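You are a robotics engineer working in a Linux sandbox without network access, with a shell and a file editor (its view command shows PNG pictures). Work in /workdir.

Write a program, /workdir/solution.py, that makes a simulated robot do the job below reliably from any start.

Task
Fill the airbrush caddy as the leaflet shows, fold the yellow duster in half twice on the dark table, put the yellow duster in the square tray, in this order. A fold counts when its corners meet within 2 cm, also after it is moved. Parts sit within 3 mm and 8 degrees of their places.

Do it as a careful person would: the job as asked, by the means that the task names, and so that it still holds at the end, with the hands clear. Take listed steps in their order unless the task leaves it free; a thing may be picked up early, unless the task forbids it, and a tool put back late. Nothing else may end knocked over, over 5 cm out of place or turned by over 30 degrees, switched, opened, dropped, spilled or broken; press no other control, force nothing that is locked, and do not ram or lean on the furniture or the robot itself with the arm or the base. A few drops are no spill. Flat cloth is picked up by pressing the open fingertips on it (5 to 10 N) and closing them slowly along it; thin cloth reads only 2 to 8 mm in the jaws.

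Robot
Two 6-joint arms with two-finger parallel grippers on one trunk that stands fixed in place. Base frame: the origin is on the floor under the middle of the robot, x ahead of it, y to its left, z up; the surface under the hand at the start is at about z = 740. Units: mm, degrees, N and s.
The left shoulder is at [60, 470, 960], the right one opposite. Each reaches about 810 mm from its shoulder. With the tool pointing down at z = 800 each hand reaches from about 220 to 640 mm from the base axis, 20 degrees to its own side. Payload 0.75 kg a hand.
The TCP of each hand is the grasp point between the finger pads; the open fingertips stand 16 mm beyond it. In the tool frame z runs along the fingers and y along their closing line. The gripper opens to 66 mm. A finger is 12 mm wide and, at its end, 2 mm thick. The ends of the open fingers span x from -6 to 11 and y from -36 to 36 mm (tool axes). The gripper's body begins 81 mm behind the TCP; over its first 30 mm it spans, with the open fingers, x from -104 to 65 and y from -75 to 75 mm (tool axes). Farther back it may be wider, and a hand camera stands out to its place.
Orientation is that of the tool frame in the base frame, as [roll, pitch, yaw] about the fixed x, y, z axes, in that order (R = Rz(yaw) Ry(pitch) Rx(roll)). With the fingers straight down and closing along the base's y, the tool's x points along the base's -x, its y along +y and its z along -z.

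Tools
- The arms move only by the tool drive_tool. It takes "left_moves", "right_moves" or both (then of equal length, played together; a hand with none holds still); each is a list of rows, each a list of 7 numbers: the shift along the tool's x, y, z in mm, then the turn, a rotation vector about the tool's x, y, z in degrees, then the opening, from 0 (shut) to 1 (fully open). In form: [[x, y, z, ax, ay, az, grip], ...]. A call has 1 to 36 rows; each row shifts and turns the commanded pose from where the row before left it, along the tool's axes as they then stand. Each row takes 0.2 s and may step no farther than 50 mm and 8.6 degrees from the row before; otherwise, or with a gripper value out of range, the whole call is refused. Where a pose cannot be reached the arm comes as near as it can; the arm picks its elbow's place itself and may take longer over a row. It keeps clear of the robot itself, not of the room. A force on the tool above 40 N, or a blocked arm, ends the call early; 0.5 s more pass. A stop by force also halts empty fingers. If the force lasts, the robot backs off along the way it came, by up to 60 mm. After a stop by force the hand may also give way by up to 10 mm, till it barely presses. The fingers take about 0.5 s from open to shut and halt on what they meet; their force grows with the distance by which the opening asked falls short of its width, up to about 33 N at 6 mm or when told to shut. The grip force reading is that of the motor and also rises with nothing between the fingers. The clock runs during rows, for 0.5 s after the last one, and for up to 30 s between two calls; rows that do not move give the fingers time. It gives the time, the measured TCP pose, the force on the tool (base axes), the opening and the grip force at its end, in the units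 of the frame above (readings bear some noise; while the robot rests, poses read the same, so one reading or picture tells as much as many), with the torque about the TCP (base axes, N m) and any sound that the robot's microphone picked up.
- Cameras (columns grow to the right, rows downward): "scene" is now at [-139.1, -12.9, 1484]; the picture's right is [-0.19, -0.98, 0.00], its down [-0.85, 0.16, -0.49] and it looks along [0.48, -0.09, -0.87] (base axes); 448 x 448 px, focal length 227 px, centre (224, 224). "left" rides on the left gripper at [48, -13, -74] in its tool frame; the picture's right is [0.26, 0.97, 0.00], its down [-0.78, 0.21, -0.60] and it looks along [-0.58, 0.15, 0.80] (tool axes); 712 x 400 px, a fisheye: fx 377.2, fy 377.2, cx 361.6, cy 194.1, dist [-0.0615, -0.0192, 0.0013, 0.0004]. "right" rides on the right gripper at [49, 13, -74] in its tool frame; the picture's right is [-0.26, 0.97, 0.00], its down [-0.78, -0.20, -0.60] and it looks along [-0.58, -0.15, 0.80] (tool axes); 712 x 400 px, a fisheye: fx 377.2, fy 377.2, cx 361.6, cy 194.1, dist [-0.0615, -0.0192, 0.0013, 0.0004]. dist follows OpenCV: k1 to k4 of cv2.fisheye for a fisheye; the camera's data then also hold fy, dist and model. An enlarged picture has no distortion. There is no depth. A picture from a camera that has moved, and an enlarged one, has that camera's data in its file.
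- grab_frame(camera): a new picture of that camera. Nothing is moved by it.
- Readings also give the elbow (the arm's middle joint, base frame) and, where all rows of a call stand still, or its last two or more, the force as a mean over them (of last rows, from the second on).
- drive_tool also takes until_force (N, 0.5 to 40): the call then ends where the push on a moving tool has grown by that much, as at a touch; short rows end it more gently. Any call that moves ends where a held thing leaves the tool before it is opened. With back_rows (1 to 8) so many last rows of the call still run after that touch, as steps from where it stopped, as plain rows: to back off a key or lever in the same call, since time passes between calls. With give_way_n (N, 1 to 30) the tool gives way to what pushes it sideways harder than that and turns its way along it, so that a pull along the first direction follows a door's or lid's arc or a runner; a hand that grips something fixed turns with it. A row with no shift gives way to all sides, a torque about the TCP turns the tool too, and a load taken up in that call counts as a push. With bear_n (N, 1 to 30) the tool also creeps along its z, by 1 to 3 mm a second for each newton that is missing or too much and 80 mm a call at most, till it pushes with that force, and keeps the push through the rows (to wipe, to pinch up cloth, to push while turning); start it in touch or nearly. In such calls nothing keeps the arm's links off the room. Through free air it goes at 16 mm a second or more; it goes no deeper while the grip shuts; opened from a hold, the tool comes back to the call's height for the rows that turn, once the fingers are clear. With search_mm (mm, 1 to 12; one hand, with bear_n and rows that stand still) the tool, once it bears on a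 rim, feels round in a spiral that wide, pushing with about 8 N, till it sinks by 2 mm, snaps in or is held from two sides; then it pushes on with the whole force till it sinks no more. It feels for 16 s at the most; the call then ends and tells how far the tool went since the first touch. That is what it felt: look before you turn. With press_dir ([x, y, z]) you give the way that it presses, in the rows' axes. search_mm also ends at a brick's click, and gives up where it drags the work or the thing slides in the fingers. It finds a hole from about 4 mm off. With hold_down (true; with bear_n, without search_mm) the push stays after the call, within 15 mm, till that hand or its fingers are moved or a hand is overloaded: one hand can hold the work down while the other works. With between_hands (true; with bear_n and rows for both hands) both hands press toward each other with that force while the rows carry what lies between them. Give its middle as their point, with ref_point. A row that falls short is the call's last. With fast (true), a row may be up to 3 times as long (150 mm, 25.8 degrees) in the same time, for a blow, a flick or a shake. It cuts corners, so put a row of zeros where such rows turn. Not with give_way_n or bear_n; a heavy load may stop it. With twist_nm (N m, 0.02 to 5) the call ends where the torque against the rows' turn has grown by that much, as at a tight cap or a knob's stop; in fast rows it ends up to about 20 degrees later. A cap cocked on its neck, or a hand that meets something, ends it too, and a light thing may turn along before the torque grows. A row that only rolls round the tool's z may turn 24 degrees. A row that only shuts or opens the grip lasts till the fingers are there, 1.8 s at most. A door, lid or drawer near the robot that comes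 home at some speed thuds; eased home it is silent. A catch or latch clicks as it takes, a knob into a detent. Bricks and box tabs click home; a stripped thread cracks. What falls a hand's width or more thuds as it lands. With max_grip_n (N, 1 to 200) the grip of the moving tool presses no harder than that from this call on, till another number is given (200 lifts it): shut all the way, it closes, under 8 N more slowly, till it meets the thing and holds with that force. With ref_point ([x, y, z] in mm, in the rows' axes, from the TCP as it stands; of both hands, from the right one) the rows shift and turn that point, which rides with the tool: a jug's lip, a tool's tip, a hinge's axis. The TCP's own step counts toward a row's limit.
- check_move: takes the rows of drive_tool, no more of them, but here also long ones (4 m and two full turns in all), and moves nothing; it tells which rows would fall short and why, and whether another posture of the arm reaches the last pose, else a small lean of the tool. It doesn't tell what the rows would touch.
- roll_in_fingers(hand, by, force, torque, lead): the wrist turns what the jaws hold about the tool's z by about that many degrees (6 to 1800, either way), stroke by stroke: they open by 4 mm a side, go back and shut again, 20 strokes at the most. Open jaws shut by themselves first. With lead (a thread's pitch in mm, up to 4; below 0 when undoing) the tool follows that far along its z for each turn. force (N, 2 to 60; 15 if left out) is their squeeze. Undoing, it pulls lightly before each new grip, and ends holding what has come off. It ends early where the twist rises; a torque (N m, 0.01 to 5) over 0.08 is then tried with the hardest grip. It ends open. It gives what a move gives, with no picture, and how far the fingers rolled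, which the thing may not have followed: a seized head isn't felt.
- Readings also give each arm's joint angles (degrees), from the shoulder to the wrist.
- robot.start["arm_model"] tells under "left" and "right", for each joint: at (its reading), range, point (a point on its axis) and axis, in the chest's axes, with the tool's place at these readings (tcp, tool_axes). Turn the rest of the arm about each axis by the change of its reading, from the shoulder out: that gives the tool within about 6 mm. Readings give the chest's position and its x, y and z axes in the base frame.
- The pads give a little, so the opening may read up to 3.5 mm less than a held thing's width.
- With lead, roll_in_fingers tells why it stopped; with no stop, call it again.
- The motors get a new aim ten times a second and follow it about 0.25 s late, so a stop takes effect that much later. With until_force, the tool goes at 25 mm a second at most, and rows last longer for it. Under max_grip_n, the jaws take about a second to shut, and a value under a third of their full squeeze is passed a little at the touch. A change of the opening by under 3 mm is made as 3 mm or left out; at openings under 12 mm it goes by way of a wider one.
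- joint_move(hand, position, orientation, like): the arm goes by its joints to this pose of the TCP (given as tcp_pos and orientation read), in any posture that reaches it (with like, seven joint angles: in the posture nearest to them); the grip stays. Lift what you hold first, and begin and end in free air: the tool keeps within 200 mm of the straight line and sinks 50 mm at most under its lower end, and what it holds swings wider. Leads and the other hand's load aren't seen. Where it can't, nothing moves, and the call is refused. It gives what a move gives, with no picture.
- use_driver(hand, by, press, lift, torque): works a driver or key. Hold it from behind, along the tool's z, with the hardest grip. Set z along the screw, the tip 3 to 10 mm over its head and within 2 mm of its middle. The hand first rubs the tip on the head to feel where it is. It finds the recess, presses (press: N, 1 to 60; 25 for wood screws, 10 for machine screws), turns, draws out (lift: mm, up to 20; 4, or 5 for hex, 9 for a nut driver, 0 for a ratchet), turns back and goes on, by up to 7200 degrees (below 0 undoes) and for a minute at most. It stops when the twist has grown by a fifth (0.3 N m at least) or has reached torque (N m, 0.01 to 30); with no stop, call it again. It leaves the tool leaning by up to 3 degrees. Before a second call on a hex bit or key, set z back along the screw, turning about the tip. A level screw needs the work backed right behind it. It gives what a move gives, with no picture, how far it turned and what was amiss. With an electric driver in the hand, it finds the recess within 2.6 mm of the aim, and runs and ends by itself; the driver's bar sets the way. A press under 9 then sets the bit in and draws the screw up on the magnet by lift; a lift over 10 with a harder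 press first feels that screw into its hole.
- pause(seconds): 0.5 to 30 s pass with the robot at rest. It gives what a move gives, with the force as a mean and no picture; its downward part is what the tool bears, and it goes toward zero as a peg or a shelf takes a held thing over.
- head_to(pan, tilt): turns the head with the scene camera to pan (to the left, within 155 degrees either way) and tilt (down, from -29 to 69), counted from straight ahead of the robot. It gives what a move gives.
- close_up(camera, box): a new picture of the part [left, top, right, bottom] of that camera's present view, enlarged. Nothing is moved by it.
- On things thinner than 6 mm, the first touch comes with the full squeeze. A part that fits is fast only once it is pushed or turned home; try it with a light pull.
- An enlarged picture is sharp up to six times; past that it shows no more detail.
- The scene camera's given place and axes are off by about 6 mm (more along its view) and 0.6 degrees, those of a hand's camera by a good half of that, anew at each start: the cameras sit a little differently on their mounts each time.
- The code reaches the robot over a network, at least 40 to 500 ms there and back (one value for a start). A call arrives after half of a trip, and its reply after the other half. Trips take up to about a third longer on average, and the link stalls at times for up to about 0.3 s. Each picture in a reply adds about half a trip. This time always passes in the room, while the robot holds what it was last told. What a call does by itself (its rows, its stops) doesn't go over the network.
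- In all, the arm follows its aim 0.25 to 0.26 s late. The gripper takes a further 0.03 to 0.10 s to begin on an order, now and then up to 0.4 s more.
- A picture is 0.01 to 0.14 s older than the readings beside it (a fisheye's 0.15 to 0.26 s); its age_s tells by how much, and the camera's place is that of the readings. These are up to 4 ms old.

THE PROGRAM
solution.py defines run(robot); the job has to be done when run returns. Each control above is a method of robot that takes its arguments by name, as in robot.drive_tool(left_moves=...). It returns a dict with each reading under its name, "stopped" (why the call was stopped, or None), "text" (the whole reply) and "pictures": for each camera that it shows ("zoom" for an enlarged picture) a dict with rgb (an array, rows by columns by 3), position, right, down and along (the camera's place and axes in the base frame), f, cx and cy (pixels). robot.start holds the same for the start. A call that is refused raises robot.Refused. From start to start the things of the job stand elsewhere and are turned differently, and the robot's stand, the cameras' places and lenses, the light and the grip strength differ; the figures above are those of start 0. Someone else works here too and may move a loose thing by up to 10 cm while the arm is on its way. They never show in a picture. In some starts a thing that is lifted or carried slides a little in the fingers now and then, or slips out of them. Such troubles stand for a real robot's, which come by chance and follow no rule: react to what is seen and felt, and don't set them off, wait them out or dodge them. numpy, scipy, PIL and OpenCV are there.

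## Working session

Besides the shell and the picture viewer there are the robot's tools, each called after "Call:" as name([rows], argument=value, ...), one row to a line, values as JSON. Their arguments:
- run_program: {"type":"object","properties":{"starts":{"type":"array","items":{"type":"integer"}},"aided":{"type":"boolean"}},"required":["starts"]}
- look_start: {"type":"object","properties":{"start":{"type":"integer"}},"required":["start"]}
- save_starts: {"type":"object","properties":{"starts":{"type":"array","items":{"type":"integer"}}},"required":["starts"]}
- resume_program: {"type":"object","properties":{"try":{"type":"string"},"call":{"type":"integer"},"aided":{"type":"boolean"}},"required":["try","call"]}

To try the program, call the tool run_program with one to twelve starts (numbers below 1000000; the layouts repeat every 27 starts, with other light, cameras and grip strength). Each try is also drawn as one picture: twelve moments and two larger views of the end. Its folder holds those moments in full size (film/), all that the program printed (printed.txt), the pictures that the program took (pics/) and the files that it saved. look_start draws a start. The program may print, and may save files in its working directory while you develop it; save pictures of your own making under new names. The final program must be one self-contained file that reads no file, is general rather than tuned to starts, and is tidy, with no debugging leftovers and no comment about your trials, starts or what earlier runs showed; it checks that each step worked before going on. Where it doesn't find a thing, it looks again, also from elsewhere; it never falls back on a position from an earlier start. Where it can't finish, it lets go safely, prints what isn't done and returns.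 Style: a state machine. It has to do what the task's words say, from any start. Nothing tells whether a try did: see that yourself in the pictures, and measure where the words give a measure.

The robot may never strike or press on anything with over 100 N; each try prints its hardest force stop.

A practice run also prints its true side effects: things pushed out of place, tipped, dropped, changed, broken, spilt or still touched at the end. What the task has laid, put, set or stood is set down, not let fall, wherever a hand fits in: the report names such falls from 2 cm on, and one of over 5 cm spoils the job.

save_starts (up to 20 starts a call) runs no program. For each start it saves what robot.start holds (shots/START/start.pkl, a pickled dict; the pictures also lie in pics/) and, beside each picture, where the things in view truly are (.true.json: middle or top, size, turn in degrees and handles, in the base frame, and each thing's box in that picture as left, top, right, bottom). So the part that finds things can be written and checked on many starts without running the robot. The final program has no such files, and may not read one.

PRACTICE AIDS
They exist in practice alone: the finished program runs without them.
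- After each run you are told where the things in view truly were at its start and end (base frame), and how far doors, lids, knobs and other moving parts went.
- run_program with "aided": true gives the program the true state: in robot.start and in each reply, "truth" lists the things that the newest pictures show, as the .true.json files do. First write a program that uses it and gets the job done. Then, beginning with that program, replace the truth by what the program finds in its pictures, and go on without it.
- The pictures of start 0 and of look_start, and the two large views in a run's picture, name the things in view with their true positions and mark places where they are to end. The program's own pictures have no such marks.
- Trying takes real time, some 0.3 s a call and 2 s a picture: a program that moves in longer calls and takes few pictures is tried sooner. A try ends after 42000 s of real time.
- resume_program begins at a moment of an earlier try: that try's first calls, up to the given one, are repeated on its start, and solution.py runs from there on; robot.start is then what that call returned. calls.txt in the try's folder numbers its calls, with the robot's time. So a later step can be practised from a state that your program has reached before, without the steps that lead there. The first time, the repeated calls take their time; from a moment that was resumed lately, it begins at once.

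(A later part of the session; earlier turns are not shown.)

Call:
run_program(starts=[1674,1675,1676,1677,1678,1679,1681,1682,1683,1684,1687,1689], aided=true)

```text
start 1674: the program ran to its end; ended at 141 s after 82 calls; force stops 0; side effects: duster is still touched; picture: runs/027_start1674/film.png
truly, at the start (base frame, mm): airbrush middle [317.0, 130.0, 756.0], turned -90.0 degrees; red paint bottle middle [449.0, 233.0, 781.0], turned 158.0 degrees; yellow paint bottle middle [312.0, -1.0, 781.0], turned 14.0 degrees; blue paint bottle middle [399.0, -141.0, 772.0], turned 3.0 degrees; green paint bottle middle [458.0, 307.0, 771.0], turned -106.0 degrees; cleaner bottle middle [391.0, 164.0, 784.0], turned -75.0 degrees; large colour cup middle [366.0, 322.0, 753.0], turned -6.0 degrees; small colour cup middle [342.0, 232.0, 763.0], turned 159.0 degrees; moisture trap middle [533.0, -3.0, 772.0], turned -95.0 degrees; brass hose coupler middle [263.0, 286.0, 755.0], turned -59.0 degrees; nozzle pot middle [499.0, -94.0, 755.0], turned 35.0 degrees; needle oil bottle middle [383.0, 215.0, 771.0], turned 180.0 degrees; yellow duster middle [422.0, -174.0, 741.0], its own corners [[555.0, -310.0, 741.0], [559.0, -50.0, 741.0], [296.0, -43.0, 741.0], [292.0, -303.0, 741.0]], 100% lying open; dark table top [500.0, -150.0, 740.0], turned -90.0 degrees; square tray top [421.0, -445.0, 744.0], turned 90.0 degrees; airbrush project board middle [461.0, 140.0, 745.0], turned -90.0 degrees
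truly, at the end (base frame, mm): airbrush middle [317.0, 130.0, 756.0], turned -90.0 degrees; red paint bottle middle [449.0, 233.0, 781.0], turned 158.0 degrees; yellow paint bottle middle [312.0, -1.0, 781.0], turned 14.0 degrees; blue paint bottle middle [379.0, -164.0, 772.0], turned 6.0 degrees; green paint bottle middle [458.0, 307.0, 771.0], turned -106.0 degrees; cleaner bottle middle [391.0, 164.0, 784.0], turned -75.0 degrees; large colour cup middle [366.0, 322.0, 753.0], turned -6.0 degrees; small colour cup middle [342.0, 232.0, 763.0], turned 159.0 degrees; moisture trap middle [533.0, -3.0, 772.0], turned -95.0 degrees; brass hose coupler middle [263.0, 286.0, 755.0], turned -59.0 degrees; needle oil bottle middle [383.0, 215.0, 771.0], turned 180.0 degrees; yellow duster middle [402.0, -197.0, 742.0], its own corners [[535.0, -331.0, 741.0], [537.0, -70.0, 741.0], [274.0, -74.0, 741.0], [286.0, -284.0, 751.0]], 100% lying open; dark table top [500.0, -150.0, 740.0], turned -90.0 degrees; square tray top [421.0, -445.0, 744.0], turned 90.0 degrees; square tray middle [421.0, -445.0, 751.0], turned -90.0 degrees; caddy leaflet middle [657.0, -255.0, 885.0], turned -91.0 degrees

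start 1675: the program ran to its end; ended at 202 s after 87 calls; force stops 0; side effects: none; picture: runs/027_start1675/film.png
truly, at the start (base frame, mm): airbrush middle [367.0, 180.0, 756.0], turned -90.0 degrees; red paint bottle middle [316.0, 195.0, 771.0], turned 13.0 degrees; yellow paint bottle middle [316.0, 246.0, 771.0], turned 88.0 degrees; blue paint bottle middle [476.0, -34.0, 772.0], turned 122.0 degrees; green paint bottle middle [444.0, 105.0, 781.0], turned -148.0 degrees; cleaner bottle middle [377.0, 46.0, 784.0], turned 100.0 degrees; large colour cup middle [419.0, -16.0, 756.0], turned -78.0 degrees; small colour cup middle [384.0, 356.0, 753.0], turned -165.0 degrees; moisture trap middle [456.0, 150.0, 772.0], turned -75.0 degrees; brass hose coupler middle [429.0, 13.0, 748.0], turned -12.0 degrees; nozzle pot middle [570.0, 43.0, 764.0], turned -48.0 degrees; needle oil bottle middle [451.0, 352.0, 761.0], turned -93.0 degrees; yellow duster middle [472.0, -124.0, 741.0], its own corners [[605.0, -260.0, 741.0], [609.0, 0.0, 741.0], [346.0, 7.0, 741.0], [342.0, -253.0, 741.0]], 100% lying open; dark table top [550.0, -100.0, 740.0], turned -90.0 degrees; square tray top [471.0, -395.0, 744.0], turned 90.0 degrees; airbrush project board middle [511.0, 190.0, 745.0], turned -90.0 degrees
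truly, at the end (base frame, mm): airbrush middle [367.0, 180.0, 756.0], turned -90.0 degrees; red paint bottle middle [316.0, 195.0, 771.0], turned 13.0 degrees; yellow paint bottle middle [316.0, 246.0, 771.0], turned 88.0 degrees; blue paint bottle middle [456.0, -72.0, 772.0], turned 111.0 degrees; green paint bottle middle [444.0, 105.0, 781.0], turned -148.0 degrees; cleaner bottle middle [377.0, 46.0, 784.0], turned 100.0 degrees; large colour cup middle [407.0, -40.0, 756.0], turned -88.0 degrees; small colour cup middle [384.0, 356.0, 753.0], turned -165.0 degrees; moisture trap middle [456.0, 150.0, 772.0], turned -75.0 degrees; brass hose coupler middle [423.0, -15.0, 748.0], turned -14.0 degrees; nozzle pot middle [570.0, 43.0, 764.0], turned -48.0 degrees; needle oil bottle middle [451.0, 352.0, 761.0], turned -93.0 degrees; yellow duster middle [428.0, -157.0, 741.0], its own corners [[527.0, -294.0, 742.0], [591.0, -79.0, 741.0], [341.0, -2.0, 741.0], [282.0, -249.0, 722.0]], 99% lying open; dark table top [550.0, -100.0, 740.0], turned -90.0 degrees; square tray top [471.0, -395.0, 744.0], turned 90.0 degrees; square tray middle [471.0, -395.0, 751.0], turned -90.0 degrees

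start 1676: the program ran to its end; ended at 201 s after 92 calls; force stops 0; side effects: none; picture: runs/027_start1676/film.png
truly, at the start (base frame, mm): airbrush middle [367.0, 230.0, 756.0], turned -90.0 degrees; red paint bottle middle [319.0, 181.0, 771.0], turned 84.0 degrees; yellow paint bottle middle [432.0, 212.0, 781.0], turned 35.0 degrees; blue paint bottle middle [471.0, 9.0, 772.0], turned -12.0 degrees; green paint bottle middle [334.0, 402.0, 771.0], turned -67.0 degrees; cleaner bottle middle [559.0, 452.0, 755.0], turned 0.0 degrees; large colour cup middle [427.0, -1.0, 756.0], turned 179.0 degrees; small colour cup middle [387.0, 380.0, 763.0], turned -174.0 degrees; moisture trap middle [491.0, 156.0, 772.0], turned 22.0 degrees; brass hose coupler middle [478.0, 200.0, 765.0], turned 162.0 degrees; nozzle pot middle [383.0, 59.0, 750.0], turned -178.0 degrees; needle oil bottle middle [319.0, 356.0, 761.0], turned 18.0 degrees; yellow duster middle [472.0, -74.0, 741.0], its own corners [[605.0, -210.0, 741.0], [609.0, 50.0, 741.0], [346.0, 57.0, 741.0], [342.0, -203.0, 741.0]], 100% lying open; dark table top [550.0, -50.0, 740.0], turned -90.0 degrees; square tray top [471.0, -345.0, 744.0], turned 90.0 degrees; airbrush project board middle [511.0, 240.0, 745.0], turned -90.0 degrees
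truly, at the end (base frame, mm): airbrush middle [367.0, 230.0, 756.0], turned -90.0 degrees; red paint bottle middle [319.0, 181.0, 771.0], turned 84.0 degrees; yellow paint bottle middle [432.0, 212.0, 781.0], turned 35.0 degrees; blue paint bottle middle [435.0, -34.0, 772.0], turned -22.0 degrees; green paint bottle middle [334.0, 402.0, 771.0], turned -67.0 degrees; cleaner bottle middle [559.0, 452.0, 755.0], turned 0.0 degrees; large colour cup middle [391.0, -34.0, 756.0], turned 169.0 degrees; small colour cup middle [387.0, 380.0, 763.0], turned -174.0 degrees; moisture trap middle [491.0, 156.0, 772.0], turned 22.0 degrees; brass hose coupler middle [478.0, 200.0, 765.0], turned 162.0 degrees; nozzle pot middle [358.0, 25.0, 750.0], turned 169.0 degrees; needle oil bottle middle [319.0, 356.0, 761.0], turned 18.0 degrees; yellow duster middle [416.0, -112.0, 741.0], its own corners [[520.0, -244.0, 762.0], [578.0, -30.0, 741.0], [325.0, 40.0, 741.0], [287.0, -204.0, 711.0]], 97% lying open; dark table top [550.0, -50.0, 740.0], turned -90.0 degrees; square tray top [471.0, -345.0, 744.0], turned 90.0 degrees; square tray middle [471.0, -345.0, 751.0], turned -90.0 degrees

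start 1677: the program ran to its end; ended at 206 s after 91 calls; force stops 1, the hardest at 40 N; side effects: none; picture: runs/027_start1677/film.png
truly, at the start (base frame, mm): airbrush middle [342.0, 180.0, 756.0], turned -97.0 degrees; red paint bottle middle [504.0, -108.0, 772.0], turned 118.0 degrees; yellow paint bottle middle [496.0, 88.0, 781.0], turned 78.0 degrees; blue paint bottle middle [468.0, 14.0, 781.0], turned -123.0 degrees; green paint bottle middle [348.0, 11.0, 781.0], turned -152.0 degrees; cleaner bottle middle [342.0, -49.0, 775.0], turned -89.0 degrees; large colour cup middle [475.0, 307.0, 758.0], turned -17.0 degrees; small colour cup middle [407.0, 123.0, 763.0], turned -8.0 degrees; moisture trap middle [488.0, 134.0, 772.0], turned -47.0 degrees; brass hose coupler middle [425.0, 196.0, 765.0], turned 23.0 degrees; nozzle pot middle [444.0, -72.0, 755.0], turned -129.0 degrees; needle oil bottle middle [318.0, 76.0, 761.0], turned 23.0 degrees; yellow duster middle [472.0, -174.0, 741.0], its own corners [[605.0, -310.0, 741.0], [609.0, -50.0, 741.0], [346.0, -43.0, 741.0], [342.0, -303.0, 741.0]], 100% lying open; dark table top [550.0, -150.0, 740.0], turned -90.0 degrees; square tray top [471.0, -445.0, 744.0], turned 90.0 degrees; airbrush project board middle [511.0, 140.0, 745.0], turned -90.0 degrees
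truly, at the end (base frame, mm): airbrush middle [342.0, 180.0, 756.0], turned -97.0 degrees; red paint bottle middle [444.0, -159.0, 772.0], turned 107.0 degrees; yellow paint bottle middle [496.0, 88.0, 781.0], turned 78.0 degrees; blue paint bottle middle [468.0, 14.0, 781.0], turned -123.0 degrees; green paint bottle middle [348.0, 11.0, 781.0], turned -152.0 degrees; cleaner bottle middle [338.0, -77.0, 775.0], turned -100.0 degrees; large colour cup middle [475.0, 307.0, 758.0], turned -17.0 degrees; small colour cup middle [407.0, 123.0, 763.0], turned -8.0 degrees; moisture trap middle [488.0, 134.0, 772.0], turned -47.0 degrees; brass hose coupler middle [425.0, 196.0, 765.0], turned 23.0 degrees; nozzle pot middle [397.0, -109.0, 755.0], turned -140.0 degrees; needle oil bottle middle [318.0, 76.0, 761.0], turned 23.0 degrees; yellow duster middle [398.0, -210.0, 740.0], its own corners [[487.0, -344.0, 741.0], [560.0, -137.0, 741.0], [346.0, -65.0, 741.0], [306.0, -285.0, 682.0]], 84% lying open; dark table top [550.0, -150.0, 740.0], turned -90.0 degrees; square tray top [471.0, -445.0, 744.0], turned 90.0 degrees; square tray middle [471.0, -445.0, 751.0], turned -90.0 degrees

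start 1678: the program ran to its end; ended at 173 s after 91 calls; force stops 0; side effects: none; picture: runs/027_start1678/film.png
truly, at the start (base frame, mm): airbrush middle [317.0, 230.0, 756.0], turned -90.0 degrees; red paint bottle middle [498.0, 13.0, 772.0], turned -20.0 degrees; yellow paint bottle middle [405.0, 8.0, 772.0], turned 119.0 degrees; blue paint bottle middle [423.0, 69.0, 772.0], turned 170.0 degrees; green paint bottle middle [265.0, 248.0, 771.0], turned -6.0 degrees; cleaner bottle middle [322.0, 115.0, 784.0], turned 62.0 degrees; large colour cup middle [412.0, 200.0, 765.0], turned 35.0 degrees; small colour cup middle [266.0, 77.0, 753.0], turned 106.0 degrees; moisture trap middle [327.0, 406.0, 762.0], turned -132.0 degrees; brass hose coupler middle [356.0, 4.0, 756.0], turned 89.0 degrees; nozzle pot middle [404.0, 150.0, 764.0], turned -168.0 degrees; needle oil bottle middle [458.0, 404.0, 761.0], turned -77.0 degrees; yellow duster middle [422.0, -74.0, 741.0], its own corners [[555.0, -210.0, 741.0], [559.0, 50.0, 741.0], [296.0, 57.0, 741.0], [292.0, -203.0, 741.0]], 100% lying open; dark table top [500.0, -50.0, 740.0], turned -90.0 degrees; square tray top [421.0, -345.0, 744.0], turned 90.0 degrees; airbrush project board middle [461.0, 240.0, 745.0], turned -90.0 degrees
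truly, at the end (base frame, mm): airbrush middle [317.0, 230.0, 756.0], turned -90.0 degrees; red paint bottle middle [491.0, -33.0, 772.0], turned -21.0 degrees; yellow paint bottle middle [399.0, -33.0, 772.0], turned 119.0 degrees; blue paint bottle middle [424.0, 65.0, 771.0], turned 173.0 degrees; green paint bottle middle [265.0, 248.0, 771.0], turned -6.0 degrees; cleaner bottle middle [322.0, 115.0, 784.0], turned 62.0 degrees; large colour cup middle [412.0, 200.0, 765.0], turned 35.0 degrees; small colour cup middle [266.0, 77.0, 753.0], turned 106.0 degrees; moisture trap middle [327.0, 406.0, 762.0], turned -132.0 degrees; brass hose coupler middle [353.0, -36.0, 756.0], turned 85.0 degrees; nozzle pot middle [404.0, 150.0, 764.0], turned -168.0 degrees; needle oil bottle middle [458.0, 404.0, 761.0], turned -77.0 degrees; yellow duster middle [408.0, -115.0, 741.0], its own corners [[529.0, -245.0, 741.0], [554.0, -4.0, 741.0], [293.0, 14.0, 741.0], [280.0, -212.0, 756.0]], 98% lying open; dark table top [500.0, -50.0, 740.0], turned -90.0 degrees; square tray top [421.0, -345.0, 744.0], turned 90.0 degrees; square tray middle [421.0, -345.0, 751.0], turned -90.0 degrees

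start 1679: the program ran to its end; ended at 196 s after 92 calls; force stops 0; side effects: none; picture: runs/027_start1679/film.png
truly, at the start (base frame, mm): airbrush middle [417.0, 280.0, 756.0], turned -90.0 degrees; red paint bottle middle [481.0, 232.0, 781.0], turned -90.0 degrees; yellow paint bottle middle [514.0, 471.0, 752.0], turned 0.0 degrees; blue paint bottle middle [514.0, 158.0, 781.0], turned -157.0 degrees; green paint bottle middle [533.0, 372.0, 781.0], turned -19.0 degrees; cleaner bottle middle [528.0, 244.0, 784.0], turned -23.0 degrees; large colour cup middle [417.0, 156.0, 765.0], turned 58.0 degrees; moisture trap middle [519.0, -6.0, 763.0], turned -55.0 degrees; brass hose coupler middle [418.0, 435.0, 765.0], turned 90.0 degrees; nozzle pot middle [366.0, 432.0, 754.0], turned 104.0 degrees; needle oil bottle middle [354.0, 298.0, 761.0], turned 44.0 degrees; yellow duster middle [522.0, -24.0, 741.0], its own corners [[655.0, -160.0, 741.0], [659.0, 100.0, 741.0], [396.0, 107.0, 741.0], [392.0, -153.0, 741.0]], 100% lying open; dark table top [600.0, 0.0, 740.0], turned -90.0 degrees; square tray top [521.0, -295.0, 744.0], turned 90.0 degrees; square tray middle [521.0, -295.0, 751.0], turned -90.0 degrees; airbrush project board middle [561.0, 290.0, 745.0], turned -90.0 degrees
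truly, at the end (base frame, mm): airbrush middle [417.0, 280.0, 756.0], turned -90.0 degrees; red paint bottle middle [481.0, 232.0, 781.0], turned -90.0 degrees; yellow paint bottle middle [514.0, 471.0, 752.0], turned 0.0 degrees; blue paint bottle middle [514.0, 158.0, 781.0], turned -157.0 degrees; green paint bottle middle [533.0, 372.0, 781.0], turned -19.0 degrees; cleaner bottle middle [528.0, 244.0, 784.0], turned -23.0 degrees; large colour cup middle [417.0, 156.0, 765.0], turned 58.0 degrees; small colour cup middle [476.0, 36.0, 754.0], turned 84.0 degrees; moisture trap middle [470.0, -33.0, 763.0], turned -65.0 degrees; brass hose coupler middle [418.0, 435.0, 765.0], turned 90.0 degrees; nozzle pot middle [366.0, 432.0, 754.0], turned 104.0 degrees; needle oil bottle middle [354.0, 298.0, 761.0], turned 44.0 degrees; yellow duster middle [467.0, -50.0, 740.0], its own corners [[564.0, -194.0, 741.0], [631.0, 35.0, 741.0], [378.0, 107.0, 741.0], [338.0, -142.0, 709.0]], 100% lying open; dark table top [600.0, 0.0, 740.0], turned -90.0 degrees; square tray top [521.0, -295.0, 744.0], turned 90.0 degrees; square tray middle [521.0, -295.0, 751.0], turned -90.0 degrees

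start 1681: the program ran to its end; ended at 192 s after 83 calls; force stops 0; side effects: none; picture: runs/027_start1681/film.png
truly, at the start (base frame, mm): airbrush middle [387.0, 36.0, 748.0], turned -140.0 degrees; red paint bottle middle [313.0, 197.0, 771.0], turned -145.0 degrees; yellow paint bottle middle [427.0, 422.0, 752.0], turned -171.0 degrees; blue paint bottle middle [465.0, 172.0, 781.0], turned 89.0 degrees; green paint bottle middle [376.0, 189.0, 781.0], turned 54.0 degrees; cleaner bottle middle [352.0, 329.0, 784.0], turned 166.0 degrees; small colour cup middle [474.0, 211.0, 763.0], turned 28.0 degrees; moisture trap middle [413.0, 262.0, 772.0], turned 71.0 degrees; brass hose coupler middle [308.0, 360.0, 755.0], turned 180.0 degrees; nozzle pot middle [418.0, 209.0, 764.0], turned 82.0 degrees; needle oil bottle middle [528.0, 413.0, 749.0], turned -11.0 degrees; yellow duster middle [472.0, -74.0, 741.0], its own corners [[605.0, -210.0, 741.0], [609.0, 50.0, 741.0], [346.0, 57.0, 741.0], [342.0, -203.0, 741.0]], 100% lying open; dark table top [550.0, -50.0, 740.0], turned -90.0 degrees; square tray top [471.0, -345.0, 744.0], turned 90.0 degrees; square tray middle [471.0, -345.0, 751.0], turned -90.0 degrees; airbrush project board middle [511.0, 240.0, 745.0], turned -90.0 degrees
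truly, at the end (base frame, mm): airbrush middle [390.0, 17.0, 748.0], turned -151.0 degrees; red paint bottle middle [313.0, 197.0, 771.0], turned -145.0 degrees; yellow paint bottle middle [427.0, 422.0, 752.0], turned -171.0 degrees; blue paint bottle middle [465.0, 172.0, 781.0], turned 89.0 degrees; green paint bottle middle [376.0, 189.0, 781.0], turned 54.0 degrees; cleaner bottle middle [352.0, 329.0, 784.0], turned 166.0 degrees; large colour cup middle [553.0, -100.0, 757.0], turned -114.0 degrees; small colour cup middle [474.0, 211.0, 763.0], turned 28.0 degrees; moisture trap middle [413.0, 262.0, 772.0], turned 71.0 degrees; brass hose coupler middle [308.0, 360.0, 755.0], turned 180.0 degrees; nozzle pot middle [418.0, 209.0, 764.0], turned 82.0 degrees; needle oil bottle middle [528.0, 413.0, 749.0], turned -11.0 degrees; yellow duster middle [438.0, -104.0, 741.0], its own corners [[538.0, -244.0, 741.0], [595.0, -15.0, 741.0], [354.0, 46.0, 741.0], [288.0, -198.0, 729.0]], 98% lying open; dark table top [550.0, -50.0, 740.0], turned -90.0 degrees; square tray top [471.0, -345.0, 744.0], turned 90.0 degrees; square tray middle [471.0, -345.0, 751.0], turned -90.0 degrees

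start 1682: the program ran to its end; ended at 196 s after 86 calls; force stops 0; side effects: none; picture: runs/027_start1682/film.png
truly, at the start (base frame, mm): airbrush middle [375.0, 287.0, 749.0], turned -106.0 degrees; red paint bottle middle [473.0, 459.0, 781.0], turned 117.0 degrees; yellow paint bottle middle [490.0, 392.0, 781.0], turned 104.0 degrees; blue paint bottle middle [367.0, 432.0, 771.0], turned -125.0 degrees; green paint bottle middle [496.0, 218.0, 781.0], turned 61.0 degrees; cleaner bottle middle [451.0, 128.0, 775.0], turned -111.0 degrees; large colour cup middle [608.0, 507.0, 759.0], turned 78.0 degrees; small colour cup middle [548.0, 417.0, 763.0], turned -55.0 degrees; moisture trap middle [571.0, 116.0, 763.0], turned 170.0 degrees; brass hose coupler middle [413.0, 400.0, 765.0], turned 34.0 degrees; nozzle pot middle [562.0, 165.0, 755.0], turned 131.0 degrees; needle oil bottle middle [395.0, 485.0, 771.0], turned -95.0 degrees; yellow duster middle [522.0, 27.0, 741.0], its own corners [[655.0, -110.0, 741.0], [659.0, 151.0, 741.0], [396.0, 158.0, 741.0], [392.0, -103.0, 741.0]], 100% lying open; dark table top [599.0, 50.0, 740.0], turned -90.0 degrees; square tray top [521.0, -245.0, 744.0], turned 90.0 degrees; airbrush project board middle [561.0, 340.0, 745.0], turned -90.0 degrees
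truly, at the end (base frame, mm): airbrush middle [375.0, 287.0, 749.0], turned -106.0 degrees; red paint bottle middle [473.0, 459.0, 781.0], turned 117.0 degrees; yellow paint bottle middle [490.0, 392.0, 781.0], turned 104.0 degrees; blue paint bottle middle [367.0, 432.0, 771.0], turned -125.0 degrees; green paint bottle middle [496.0, 218.0, 781.0], turned 61.0 degrees; cleaner bottle middle [440.0, 115.0, 775.0], turned -118.0 degrees; large colour cup middle [608.0, 507.0, 759.0], turned 78.0 degrees; small colour cup middle [548.0, 417.0, 763.0], turned -55.0 degrees; moisture trap middle [550.0, 83.0, 763.0], turned 162.0 degrees; brass hose coupler middle [413.0, 400.0, 765.0], turned 34.0 degrees; nozzle pot middle [562.0, 164.0, 754.0], turned 131.0 degrees; needle oil bottle middle [395.0, 485.0, 771.0], turned -95.0 degrees; yellow duster middle [486.0, 5.0, 741.0], its own corners [[593.0, -144.0, 741.0], [643.0, 100.0, 741.0], [390.0, 154.0, 741.0], [337.0, -97.0, 741.0]], 100% lying open; dark table top [599.0, 50.0, 740.0], turned -90.0 degrees; square tray top [521.0, -245.0, 744.0], turned 90.0 degrees; square tray middle [521.0, -245.0, 751.0], turned -90.0 degrees

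start 1683: the program ran to its end; ended at 177 s after 79 calls; force stops 0; side effects: duster is still touched; picture: runs/027_start1683/film.png
truly, at the start (base frame, mm): airbrush middle [367.0, 280.0, 756.0], turned -90.0 degrees; red paint bottle middle [457.0, 20.0, 772.0], turned -84.0 degrees; yellow paint bottle middle [348.0, 454.0, 771.0], turned 22.0 degrees; blue paint bottle middle [578.0, 48.0, 772.0], turned 101.0 degrees; green paint bottle middle [343.0, 403.0, 781.0], turned -169.0 degrees; cleaner bottle middle [441.0, 305.0, 784.0], turned 92.0 degrees; large colour cup middle [458.0, 417.0, 765.0], turned -55.0 degrees; small colour cup middle [389.0, 62.0, 754.0], turned -71.0 degrees; moisture trap middle [430.0, 216.0, 772.0], turned 159.0 degrees; nozzle pot middle [439.0, 364.0, 764.0], turned -116.0 degrees; needle oil bottle middle [527.0, 462.0, 748.0], turned 0.0 degrees; yellow duster middle [472.0, -24.0, 741.0], its own corners [[605.0, -160.0, 741.0], [609.0, 100.0, 741.0], [346.0, 107.0, 741.0], [342.0, -153.0, 741.0]], 100% lying open; dark table top [550.0, 0.0, 740.0], turned -90.0 degrees; square tray top [471.0, -295.0, 744.0], turned 90.0 degrees; airbrush project board middle [511.0, 290.0, 745.0], turned -90.0 degrees; square tray middle [471.0, -295.0, 751.0], turned -90.0 degrees
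truly, at the end (base frame, mm): airbrush middle [367.0, 280.0, 756.0], turned -90.0 degrees; red paint bottle middle [429.0, 6.0, 772.0], turned -90.0 degrees; yellow paint bottle middle [348.0, 454.0, 771.0], turned 22.0 degrees; blue paint bottle middle [549.0, 15.0, 772.0], turned 93.0 degrees; green paint bottle middle [343.0, 403.0, 781.0], turned -169.0 degrees; cleaner bottle middle [441.0, 305.0, 784.0], turned 92.0 degrees; large colour cup middle [458.0, 417.0, 765.0], turned -55.0 degrees; small colour cup middle [370.0, 55.0, 754.0], turned -76.0 degrees; moisture trap middle [430.0, 216.0, 772.0], turned 159.0 degrees; brass hose coupler middle [487.0, 59.0, 756.0], turned 174.0 degrees; nozzle pot middle [439.0, 364.0, 764.0], turned -116.0 degrees; needle oil bottle middle [527.0, 462.0, 748.0], turned 0.0 degrees; yellow duster middle [433.0, -38.0, 741.0], its own corners [[536.0, -194.0, 741.0], [590.0, 61.0, 741.0], [334.0, 105.0, 741.0], [296.0, -133.0, 767.0]], 99% lying open; dark table top [550.0, 0.0, 740.0], turned -90.0 degrees; square tray top [471.0, -295.0, 744.0], turned 90.0 degrees; square tray middle [471.0, -295.0, 751.0], turned -90.0 degrees

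start 1684: the program ran to its end; ended at 236 s after 97 calls; force stops 0; side effects: none; picture: runs/027_start1684/film.png
truly, at the start (base frame, mm): airbrush middle [382.0, 193.0, 756.0], turned -118.0 degrees; red paint bottle middle [507.0, 251.0, 781.0], turned 44.0 degrees; yellow paint bottle middle [602.0, 337.0, 781.0], turned -176.0 degrees; blue paint bottle middle [496.0, 127.0, 781.0], turned 51.0 degrees; green paint bottle middle [395.0, 87.0, 781.0], turned 95.0 degrees; cleaner bottle middle [460.0, 47.0, 784.0], turned 172.0 degrees; large colour cup middle [542.0, 115.0, 765.0], turned -14.0 degrees; small colour cup middle [454.0, -10.0, 755.0], turned -6.0 degrees; moisture trap middle [529.0, 201.0, 772.0], turned 10.0 degrees; nozzle pot middle [610.0, 24.0, 754.0], turned -1.0 degrees; needle oil bottle middle [410.0, 329.0, 771.0], turned 127.0 degrees; yellow duster middle [522.0, -123.0, 741.0], its own corners [[655.0, -260.0, 741.0], [659.0, 1.0, 741.0], [396.0, 8.0, 741.0], [392.0, -253.0, 741.0]], 100% lying open; dark table top [600.0, -100.0, 740.0], turned -90.0 degrees; square tray top [521.0, -395.0, 744.0], turned 90.0 degrees; square tray middle [521.0, -395.0, 751.0], turned -90.0 degrees; airbrush project board middle [561.0, 190.0, 745.0], turned -90.0 degrees
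truly, at the end (base frame, mm): airbrush middle [382.0, 193.0, 756.0], turned -118.0 degrees; red paint bottle middle [507.0, 251.0, 781.0], turned 44.0 degrees; yellow paint bottle middle [602.0, 337.0, 781.0], turned -176.0 degrees; blue paint bottle middle [496.0, 127.0, 781.0], turned 51.0 degrees; green paint bottle middle [395.0, 87.0, 781.0], turned 95.0 degrees; cleaner bottle middle [460.0, 47.0, 784.0], turned 172.0 degrees; large colour cup middle [542.0, 115.0, 765.0], turned -14.0 degrees; small colour cup middle [443.0, -36.0, 755.0], turned -17.0 degrees; moisture trap middle [529.0, 201.0, 772.0], turned 10.0 degrees; brass hose coupler middle [470.0, -67.0, 756.0], turned 150.0 degrees; nozzle pot middle [610.0, 24.0, 754.0], turned -1.0 degrees; needle oil bottle middle [410.0, 329.0, 771.0], turned 127.0 degrees; yellow duster middle [475.0, -161.0, 741.0], its own corners [[572.0, -294.0, 742.0], [641.0, -87.0, 741.0], [393.0, -3.0, 741.0], [337.0, -250.0, 716.0]], 98% lying open; dark table top [600.0, -100.0, 740.0], turned -90.0 degrees; square tray top [521.0, -395.0, 744.0], turned 90.0 degrees; square tray middle [521.0, -395.0, 751.0], turned -90.0 degrees

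start 1687: the program ran to its end; ended at 205 s after 87 calls; force stops 0; side effects: none; picture: runs/027_start1687/film.png
truly, at the start (base frame, mm): airbrush middle [367.0, 280.0, 756.0], turned -90.0 degrees; red paint bottle middle [480.0, 54.0, 772.0], turned -177.0 degrees; yellow paint bottle middle [333.0, 455.0, 771.0], turned 161.0 degrees; blue paint bottle middle [552.0, 41.0, 772.0], turned -167.0 degrees; green paint bottle middle [431.0, 348.0, 781.0], turned -90.0 degrees; cleaner bottle middle [431.0, 290.0, 784.0], turned -90.0 degrees; large colour cup middle [487.0, 279.0, 765.0], turned 79.0 degrees; small colour cup middle [402.0, 78.0, 755.0], turned -168.0 degrees; moisture trap middle [451.0, 457.0, 762.0], turned -52.0 degrees; brass hose coupler middle [430.0, 220.0, 765.0], turned 148.0 degrees; nozzle pot middle [629.0, 105.0, 754.0], turned 44.0 degrees; needle oil bottle middle [484.0, 216.0, 771.0], turned 166.0 degrees; yellow duster middle [472.0, -24.0, 741.0], its own corners [[605.0, -160.0, 741.0], [609.0, 100.0, 741.0], [346.0, 107.0, 741.0], [342.0, -153.0, 741.0]], 100% lying open; dark table top [550.0, 0.0, 740.0], turned -90.0 degrees; square tray top [471.0, -295.0, 744.0], turned 90.0 degrees; airbrush project board middle [511.0, 290.0, 745.0], turned -90.0 degrees
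truly, at the end (base frame, mm): airbrush middle [367.0, 280.0, 756.0], turned -90.0 degrees; red paint bottle middle [449.0, 24.0, 772.0], turned 176.0 degrees; yellow paint bottle middle [333.0, 455.0, 771.0], turned 161.0 degrees; blue paint bottle middle [517.0, -2.0, 772.0], turned -175.0 degrees; green paint bottle middle [431.0, 348.0, 781.0], turned -90.0 degrees; cleaner bottle middle [431.0, 290.0, 784.0], turned -90.0 degrees; large colour cup middle [487.0, 279.0, 765.0], turned 79.0 degrees; small colour cup middle [377.0, 62.0, 755.0], turned -175.0 degrees; moisture trap middle [451.0, 457.0, 762.0], turned -52.0 degrees; brass hose coupler middle [430.0, 220.0, 765.0], turned 148.0 degrees; nozzle pot middle [629.0, 105.0, 754.0], turned 44.0 degrees; needle oil bottle middle [484.0, 216.0, 771.0], turned 166.0 degrees; yellow duster middle [425.0, -50.0, 741.0], its own corners [[533.0, -194.0, 741.0], [584.0, 42.0, 741.0], [328.0, 101.0, 741.0], [284.0, -152.0, 723.0]], 100% lying open; dark table top [550.0, 0.0, 740.0], turned -90.0 degrees; square tray top [471.0, -295.0, 744.0], turned 90.0 degrees; square tray middle [471.0, -295.0, 751.0], turned -90.0 degrees

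start 1689: the program ran to its end; ended at 203 s after 83 calls; force stops 0; side effects: none; picture: runs/027_start1689/film.png
truly, at the start (base frame, mm): airbrush middle [504.0, 329.0, 746.0], turned 164.0 degrees; red paint bottle middle [355.0, 157.0, 781.0], turned -171.0 degrees; yellow paint bottle middle [431.0, 256.0, 781.0], turned -90.0 degrees; blue paint bottle middle [464.0, 66.0, 781.0], turned 166.0 degrees; green paint bottle middle [530.0, -71.0, 772.0], turned -84.0 degrees; cleaner bottle middle [357.0, 247.0, 784.0], turned 27.0 degrees; large colour cup middle [317.0, 25.0, 753.0], turned 91.0 degrees; small colour cup middle [405.0, 169.0, 763.0], turned 62.0 degrees; moisture trap middle [387.0, 6.0, 772.0], turned -70.0 degrees; brass hose coupler middle [329.0, 310.0, 755.0], turned 66.0 degrees; nozzle pot middle [442.0, -69.0, 755.0], turned 51.0 degrees; needle oil bottle middle [481.0, -78.0, 762.0], turned -17.0 degrees; yellow duster middle [472.0, -173.0, 741.0], its own corners [[605.0, -310.0, 741.0], [609.0, -49.0, 741.0], [346.0, -42.0, 741.0], [342.0, -303.0, 741.0]], 100% lying open; dark table top [550.0, -150.0, 740.0], turned -90.0 degrees; square tray top [471.0, -445.0, 744.0], turned 90.0 degrees; airbrush project board middle [511.0, 140.0, 745.0], turned -90.0 degrees
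truly, at the end (base frame, mm): airbrush middle [504.0, 329.0, 746.0], turned 164.0 degrees; red paint bottle middle [355.0, 157.0, 781.0], turned -171.0 degrees; yellow paint bottle middle [431.0, 256.0, 781.0], turned -90.0 degrees; blue paint bottle middle [464.0, 66.0, 781.0], turned 166.0 degrees; green paint bottle middle [493.0, -107.0, 772.0], turned -89.0 degrees; cleaner bottle middle [357.0, 247.0, 784.0], turned 27.0 degrees; large colour cup middle [317.0, 25.0, 753.0], turned 91.0 degrees; small colour cup middle [405.0, 169.0, 763.0], turned 62.0 degrees; moisture trap middle [387.0, 6.0, 772.0], turned -70.0 degrees; brass hose coupler middle [329.0, 310.0, 755.0], turned 66.0 degrees; nozzle pot middle [406.0, -93.0, 755.0], turned 47.0 degrees; needle oil bottle middle [444.0, -108.0, 762.0], turned -22.0 degrees; yellow duster middle [422.0, -200.0, 741.0], its own corners [[535.0, -344.0, 741.0], [574.0, -97.0, 741.0], [314.0, -56.0, 741.0], [284.0, -310.0, 726.0]], 100% lying open; dark table top [550.0, -150.0, 740.0], turned -90.0 degrees; square tray top [471.0, -445.0, 744.0], turned 90.0 degrees; square tray middle [471.0, -445.0, 751.0], turned -90.0 degrees
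```

```bash
cd /workdir; for d in runs/027_start1675 runs/027_start1676; do echo == $d; grep -v "search\|TRUTH\|found\|calibrate\|through\| edge " $d/notes.txt | cut -c1-200 | head -60; done; grep -h DECK runs/027_start1678/notes.txt | cut -c1-330 | head -22
```

```text
== runs/027_start1675
[0 0s] WALL start 04:29:08
[9 6s] caddy match 0.8115467
[9 6s] FIND 12 of 12 [] 24 s
[9 6s] offset [-3.24 10.24  0.  ] {'name': 'dark table', 'top': [550.0, -100.0, 740.0], 'size': [928.0, 488.0], 'yaw': -90.0}
[16 36s] tray match 1.0 [ 470. -384.  740.]
[29 72s] TRIAL t1 (16, 40, [(4, 0), (5, 4), (7, 8), (10, 11), (14, 12)], [(17, 9, 0, 40), (19, 1.5, 0, 40), (19, 2.5, 0, 0), (19, 2.6, 0, -5)]) 0
[34 80s]   touch [-5.36 -1.48] [ 1.1  1.9 12.1]
[35 85s]   path [19.   2.6 16.  -5. ] got [17.01  1.9 ] 0.0 [ 4.2  2.2 -0.2]
[37 87s] RES held open 0.0 corner ahead/out/z [ 17.56  13.67 -21.05] z 1.0 top 2.0
[38 92s]   path [10. 25. 16. 60.] got [ 8.29 24.64] 59.9 [-1.8 -0.5 -5.2]
[38 92s] TRIAL t2 (0, 40, [(1.5, 0), (3.5, 6), (7.5, 13), (14.5, 18)], [(17.5, 15, 0, 40), (19.5, 1.5, 0, 40), (19.5, 2.5, 0, 0), (19.5, 2.6, 0, -5)]) 1
[42 101s]   touch [-4.83 -0.84] [ 3.8  1.9 13.1]
[43 104s]   path [14.5 18.   0.  40. ] got [14.44 16.89] 40.0 [-9.5 -5.3  0.8]
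[44 104s] RES top open 40.0 corner ahead/out/z [ 35.14  13.21 -15.44] z 1.0 top 2.0
[45 108s]   path [19.5  2.6  0.  -5. ] got [21.12  0.88] 1.9 [10.   6.5  0.7]
[47 110s] RES held open 1.9 corner ahead/out/z [ 23.24  13.   -12.4 ] z 1.0 top 23.0
[48 115s]   path [10. 25.  0. 60.] got [10.38 25.44] 60.5 [-11.4  -6.6   1.7]
[48 115s] TRIAL t3 (8, 40, [(4, 0), (6, 6), (10, 13), (17, 18)], [(20, 15, 0, 40), (22, 1.5, 0, 40), (22, 2.5, 0, 0), (22, 2.6, 0, -5)]) 1
[54 126s]   touch [-5.69 -1.41] [-0.2 -0.3  8.8]
[55 129s]   path [17. 18.  8. 40.] got [15.56 17.05] 40.0 [-0.9 -0.2 -4.2]
[56 129s] RES top open 40.0 corner ahead/out/z [ 36.65  10.87 -17.55] z 1.0 top 7.0
[57 134s]   path [22.   2.6  8.  -5. ] got [20.34  1.92] 0.0 [5.  2.5 0. ]
[59 136s] RES held open 0.0 corner ahead/out/z [ 26.44   8.9  -21.82] z 1.0 top 5.0
[60 140s]   path [10. 25.  8. 60.] got [ 9.24 23.87] 59.9 [-1.5  0.3 -3.9]
[60 140s] TRIAL t4 (0, 40, [(4, 0), (17, 13)], [(20, 10, 0, 40), (22, 1.5, 0, 40), (22, 2.5, 0, 0), (22, 2.6, 0, -5)]) 0
[66 151s]   touch [-4.26 -0.36] [ 2.9  0.5 11.1]
[67 156s]   path [22.   2.6  0.  -5. ] got [20.71  2.04] 0.0 [ 3.4  4.1 -3.8]
[69 158s] RES held open 0.0 corner ahead/out/z [ 21.85  15.2  -22.74] z 1.0 top 5.0
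[70 163s]   path [10. 25.  0. 60.] got [ 7.98 24.8 ] 59.9 [ 0.2 -1.2 -3.8]
[75 176s] overhang 17.22 [ 275.76 -238.76  721.  ]
[75 176s] TRIAL s0 (10, 50, [(-1, -14), (3, -5), (8, 3), (16, 4)], [(18, 3, 0, 50), (18, 3, 0, 0), (18, 3.1, 0, -5)]) False
[80 189s]   path [18.   3.1 10.  -5. ] got [17.06  4.01] 0.0 [ 3.1  2.6 -3. ]
[82 191s] RES held open 0.0 corner ahead/out/z [ 11.95  10.25 -45.4 ] z -18.0 top 25.0
[83 195s]   path [10. 25. 10. 60.] got [ 9.63 24.74] 59.9 [-2.2 -0.7 -4.6]
[83 195s] TRIAL s1 (30, 50, [(-1, -14), (3, -5), (8, 3), (16, 4)], [(18, 3, 0, 50), (18, 3, 0, 0), (18, 3.1, 0, -5)]) True
[85 198s] TROUBLE s1 the hands do not reach the duster
[87 202s] WALL end 04:46:48
== runs/027_start1676
[0 0s] WALL start 04:29:05
[9 5s] caddy match 0.70870775
[9 5s] FIND 12 of 12 [] 24 s
[9 5s] offset [ 6.   -7.75  0.  ] {'name': 'dark table', 'top': [550.0, -50.0, 740.0], 'size': [928.0, 488.0], 'yaw': -90.0}
[16 36s] tray match 1.0 [ 474. -356.  740.]
[27 58s] TRIAL t1 (0, 40, [(1.5, 0), (14.5, 13)], [(17.5, 10, 0, 40), (19.5, 1.5, 0, 40), (19.5, 2.5, 0, 0), (19.5, 2.6, 0, -5)]) 0
[32 65s]   touch [-4.07 -0.52] [-0.2  1.1  9.6]
[33 71s]   path [19.5  2.6  0.  -5. ] got [17.78  2.15] 0.0 [ 3.8  4.8 -3.2]
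[35 73s] RES held open 0.0 corner ahead/out/z [ 16.39  18.18 -22.27] z 1.0 top 2.0
[36 77s]   path [10. 25.  0. 60.] got [ 9.67 23.91] 60.0 [-0.6  1.  -3.4]
[36 77s] TRIAL t2 (8, 40, [(1.5, 0), (3.5, 6), (7.5, 13), (14.5, 18)], [(17.5, 15, 0, 40), (19.5, 1.5, 0, 40), (19.5, 2.5, 0, 0), (19.5, 2.6, 0, -5)]) 1
[42 88s]   touch [-5.18 -1.26] [-1.  -0.1 10.6]
[43 91s]   path [14.5 18.   8.  40. ] got [13.88 18.11] 39.9 [-11.4  -5.7   1.6]
[44 91s] RES top open 39.9 corner ahead/out/z [ 33.32   9.5  -16.11] z 4.0 top 4.0
[45 95s]   path [19.5  2.6  8.  -5. ] got [20.46  1.97] 0.0 [10.   6.7  0.1]
[47 97s] RES held open 0.0 corner ahead/out/z [ 19.94   5.59 -16.66] z 3.0 top 3.0
[48 102s]   path [10. 25.  8. 60.] got [10.01 25.36] 60.0 [-12.   -6.5   1.3]
[48 102s] TRIAL t3 (16, 40, [(4, 0), (6, 6), (10, 13), (17, 18)], [(20, 15, 0, 40), (22, 1.5, 0, 40), (22, 2.5, 0, 0), (22, 2.6, 0, -5)]) 1
[54 114s]   touch [-4.82 -1.73] [ 1.2  0.8 11.1]
[55 117s]   path [17. 18. 16. 40.] got [17.26 17.36] 39.9 [-1.  -0.4 -4.2]
[56 117s] RES top open 39.9 corner ahead/out/z [ 36.18  13.14 -20.77] z 1.0 top 3.0
[57 121s]   path [22.   2.6 16.  -5. ] got [21.87  2.24] 0.0 [ 3.9  3.6 -0.1]
[59 123s] RES held open 0.0 corner ahead/out/z [ 21.17  15.22 -21.78] z 1.0 top 3.0
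[60 128s]   path [10. 25. 16. 60.] got [ 9.8  23.09] 59.7 [ 0.   1.2 -4. ]
[60 128s] TRIAL t4 (8, 40, [(4, 0), (17, 13)], [(20, 10, 0, 40), (22, 1.5, 0, 40), (22, 2.5, 0, 0), (22, 2.6, 0, -5)]) 0
[65 137s]   touch [-5.47 -1.59] [ 2.6 -0.4 12.9]
[66 143s]   path [22.   2.6  8.  -5. ] got [17.63  2.04] 7.2 [ 3.6  4.8 -0.3]
[68 145s] RES held open 7.2 corner ahead/out/z [3.69 0.36 0.11] z 23.0 top 40.0
[69 150s]   path [10. 25.  8. 60.] got [10.   24.67] 60.4 [ 0.4  0.7 -2.9]
[74 163s] overhang 10.2 [ 295.   -209.75  708.  ]
[74 163s] TRIAL s0 (0, 50, [(-1, -14), (3, -5), (8, 3), (16, 4)], [(18, 3, 0, 50), (18, 3, 0, 0), (18, 3.1, 0, -5)]) True
[80 174s]   path [16.  4.  0. 50.] got [16.35  4.35] 49.8 [-3.9 -3.3  1. ]
[81 174s] RES top open 49.8 corner ahead/out/z [ 29.49  17.76 -33.36] z -29.0 top 22.0
[82 178s]   path [18.   3.1  0.  -5. ] got [16.58  1.81] 0.0 [ 4.   3.6 -4.6]
[84 180s] RES held open 0.0 corner ahead/out/z [  3.13  17.84 -52.05] z -29.0 top 22.0
[85 184s]   path [10. 25.  0. 60.] got [10.24 23.54] 60.0 [-0.8 -0.5 -4.2]
[85 184s] TRIAL s1 (20, 50, [(-1, -14), (3, -5), (8, 3), (16, 4)], [(18, 3, 0, 50), (18, 3, 0, 0), (18, 3.1, 0, -5)]) False
[89 197s]   path [18.   3.1 20.  -5. ] got [16.43  2.67] 0.0 [1.2 1.1 2.8]
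[91 199s] RES held open 0.0 corner ahead/out/z [ -5.3   15.02 -55.64] z -29.0 top 22.0
[92 201s] TEXT right hand out of reach, approached as far as the arm can: row 4 (row 4: the arm would meet the robot's body; short by 3.0 mm and 0.0 degrees)
[92 201s]   path [10. 25. 20. 60.] got [14.01 11.06] 0.0 [0.2 0.6 2.6]
[92 201s] WALL end 04:47:12
[71 170s] DECK right -290 0 0 745 right hand would fall short: row 25, 26, 27, 28, 29, 30, 31, 32, 33, 34, 35, 36 (row 25: the arm would meet the robot's body; short by 4.0 mm and 0.0 degrees; no clear posture reaches the last pose from here)
[71 170s] DECK right -290 12 0 745 right hand would fall short: row 21, 22, 23, 24, 25, 26, 27, 28, 29, 30, 31, 32, 33, 34, 35, 36 (row 21: the arm would meet the robot's body; short by 5.0 mm and 0.0 degrees; no clear posture reaches the last pose from here)
[71 170s] DECK right -290 25 0 745 right hand would fall short: row 17, 18, 19, 20, 21, 22, 23, 24, 25, 26, 27, 28, 29, 30, 31, 32, 33, 34, 35, 36 (row 17: the arm would meet the robot's body; short by 4.0 mm and 0.0 degrees; no clear posture reaches the last pose from here)
[71 170s] DECK right -290 15 50 730 right hand would fall short: row 20, 21, 22, 23, 24, 25, 26, 27, 28, 29, 30, 31, 32, 33, 34, 35, 36 (row 20: the arm would meet the robot's body; short by 5.0 mm and 0.0 degrees; no clear posture reaches the last pose from here)
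[71 170s] DECK right -290 40 0 745 right hand would fall short: row 14, 15, 16, 17, 18, 19, 20, 21, 22, 23, 24, 25, 26, 27, 28, 29, 30, 31, 32, 33, 34, 35, 36 (row 14: the arm would meet the robot's body; short by 4.0 mm and 0.0 degrees; no clear posture reaches the last pose from here)
[71 170s] DECK right -170 0 0 745 right hand would fall short: row 25, 26, 27, 28, 29, 30, 31, 32, 33, 34, 35, 36 (row 25: the arm would meet the robot's body; short by 3.0 mm and 0.0 degrees; no clear posture reaches the last pose from here)
[71 170s] DECK right -170 12 0 745 right hand would fall short: row 21, 22, 23, 24, 25, 26, 27, 28, 29, 30, 31, 32, 33, 34, 35, 36 (row 21: the arm would meet the robot's body; short by 4.0 mm and 0.0 degrees; no clear posture reaches the last pose from here)
[71 170s] DECK right -170 25 0 745 right hand would fall short: row 17, 18, 19, 20, 21, 22, 23, 24, 25, 26, 27, 28, 29, 30, 31, 32, 33, 34, 35, 36 (row 17: the arm would meet the robot's body; short by 4.0 mm and 0.0 degrees; no clear posture reaches the last pose from here)
[71 170s] DECK right -170 15 50 730 right hand would fall short: row 20, 21, 22, 23, 24, 25, 26, 27, 28, 29, 30, 31, 32, 33, 34, 35, 36 (row 20: the arm would meet the robot's body; short by 5.0 mm and 0.0 degrees; no clear posture reaches the last pose from here)
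[71 170s] DECK right -170 40 0 745 right hand would fall short: row 14, 15, 16, 17, 18, 19, 20, 21, 22, 23, 24, 25, 26, 27, 28, 29, 30, 31, 32, 33, 34, 35, 36 (row 14: the arm would meet the robot's body; short by 4.0 mm and 0.0 degrees; no clear posture reaches the last pose from here)
[71 170s] DECK left -40 0 0 745 left hand would fall short: row 13, 14, 15, 16, 17, 18, 19, 20, 21, 22, 23, 24, 25, 26, 27, 28, 29, 30, 31, 32, 33, 34, 35, 36 (row 13: the arm would meet the other arm; short by 3.0 mm and 0.0 degrees; no clear posture reaches the last pose from here)
[71 170s] DECK left -40 12 0 745 left hand would fall short: row 3, 4, 5, 6, 7, 8, 9, 10, 11, 12, 13, 14, 15, 16, 17, 18, 19, 20, 21, 22, 23, 24, 25, 26, 27, 28, 29, 30, 31, 32, 33, 34, 35, 36 (row 3: the arm would meet the other arm; short by 6.0 mm and 0.0 degrees; no clear posture reaches the last pose from here)
[71 170s] DECK left -40 25 0 745 left hand would fall short: row 2, 3, 17, 18, 19, 20, 21, 22, 23, 24, 25, 26, 27, 28, 29, 30, 31, 32, 33, 34, 35, 36 (row 2: the arm would meet the other arm; short by 3.0 mm and 0.0 degrees; no clear posture reaches the last pose from here)
[71 170s] DECK left -40 15 50 730 left hand would fall short: row 2, 3, 4, 5, 6, 7, 8, 9, 10, 11, 12, 13, 14, 15, 16, 17, 18, 19, 20, 21, 22, 23, 24, 25, 26, 27, 28, 29, 30, 31, 32, 33, 34, 35, 36 (row 2: the arm would meet the other arm; short by 5.0 mm and 0.0 degrees; no clear posture reaches the last pose from here)
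[71 170s] DECK left -40 40 0 745 left hand would fall short: row 14, 15, 16, 17, 18, 19, 20, 21, 22, 23, 24, 25, 26, 27, 28, 29, 30, 31, 32, 33, 34, 35, 36 (row 14: the arm would meet the robot's body; short by 3.0 mm and 0.0 degrees; no clear posture reaches the last pose from here)
[71 170s] DECK left 100 0 0 745 left hand would fall short: row 26, 27, 28, 29, 30, 31, 32, 33, 34, 35, 36 (row 26: the arm would meet the robot's body; short by 7.0 mm and 0.0 degrees; no clear posture reaches the last pose from here)
[71 170s] DECK left 100 12 0 745 left hand would fall short: row 21, 22, 23, 24, 25, 26, 27, 28, 29, 30, 31, 32, 33, 34, 35, 36 (row 21: the arm would meet the robot's body; short by 4.0 mm and 0.0 degrees; no clear posture reaches the last pose from here)
[71 170s] DECK left 100 25 0 745 left hand would fall short: row 17, 18, 19, 20, 21, 22, 23, 24, 25, 26, 27, 28, 29, 30, 31, 32, 33, 34, 35, 36 (row 17: the arm would meet the robot's body; short by 4.0 mm and 0.0 degrees; no clear posture reaches the last pose from here)
[71 170s] DECK left 100 15 50 730 left hand would fall short: row 20, 21, 22, 23, 24, 25, 26, 27, 28, 29, 30, 31, 32, 33, 34, 35, 36 (row 20: the arm would meet the robot's body; short by 5.0 mm and 0.0 degrees; no clear posture reaches the last pose from here)
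[71 170s] DECK left 100 40 0 745 left hand would fall short: row 14, 15, 16, 17, 18, 19, 20, 21, 22, 23, 24, 25, 26, 27, 28, 29, 30, 31, 32, 33, 34, 35, 36 (row 14: the arm would meet the robot's body; short by 3.0 mm and 0.0 degrees; no clear posture reaches the last pose from here)
```

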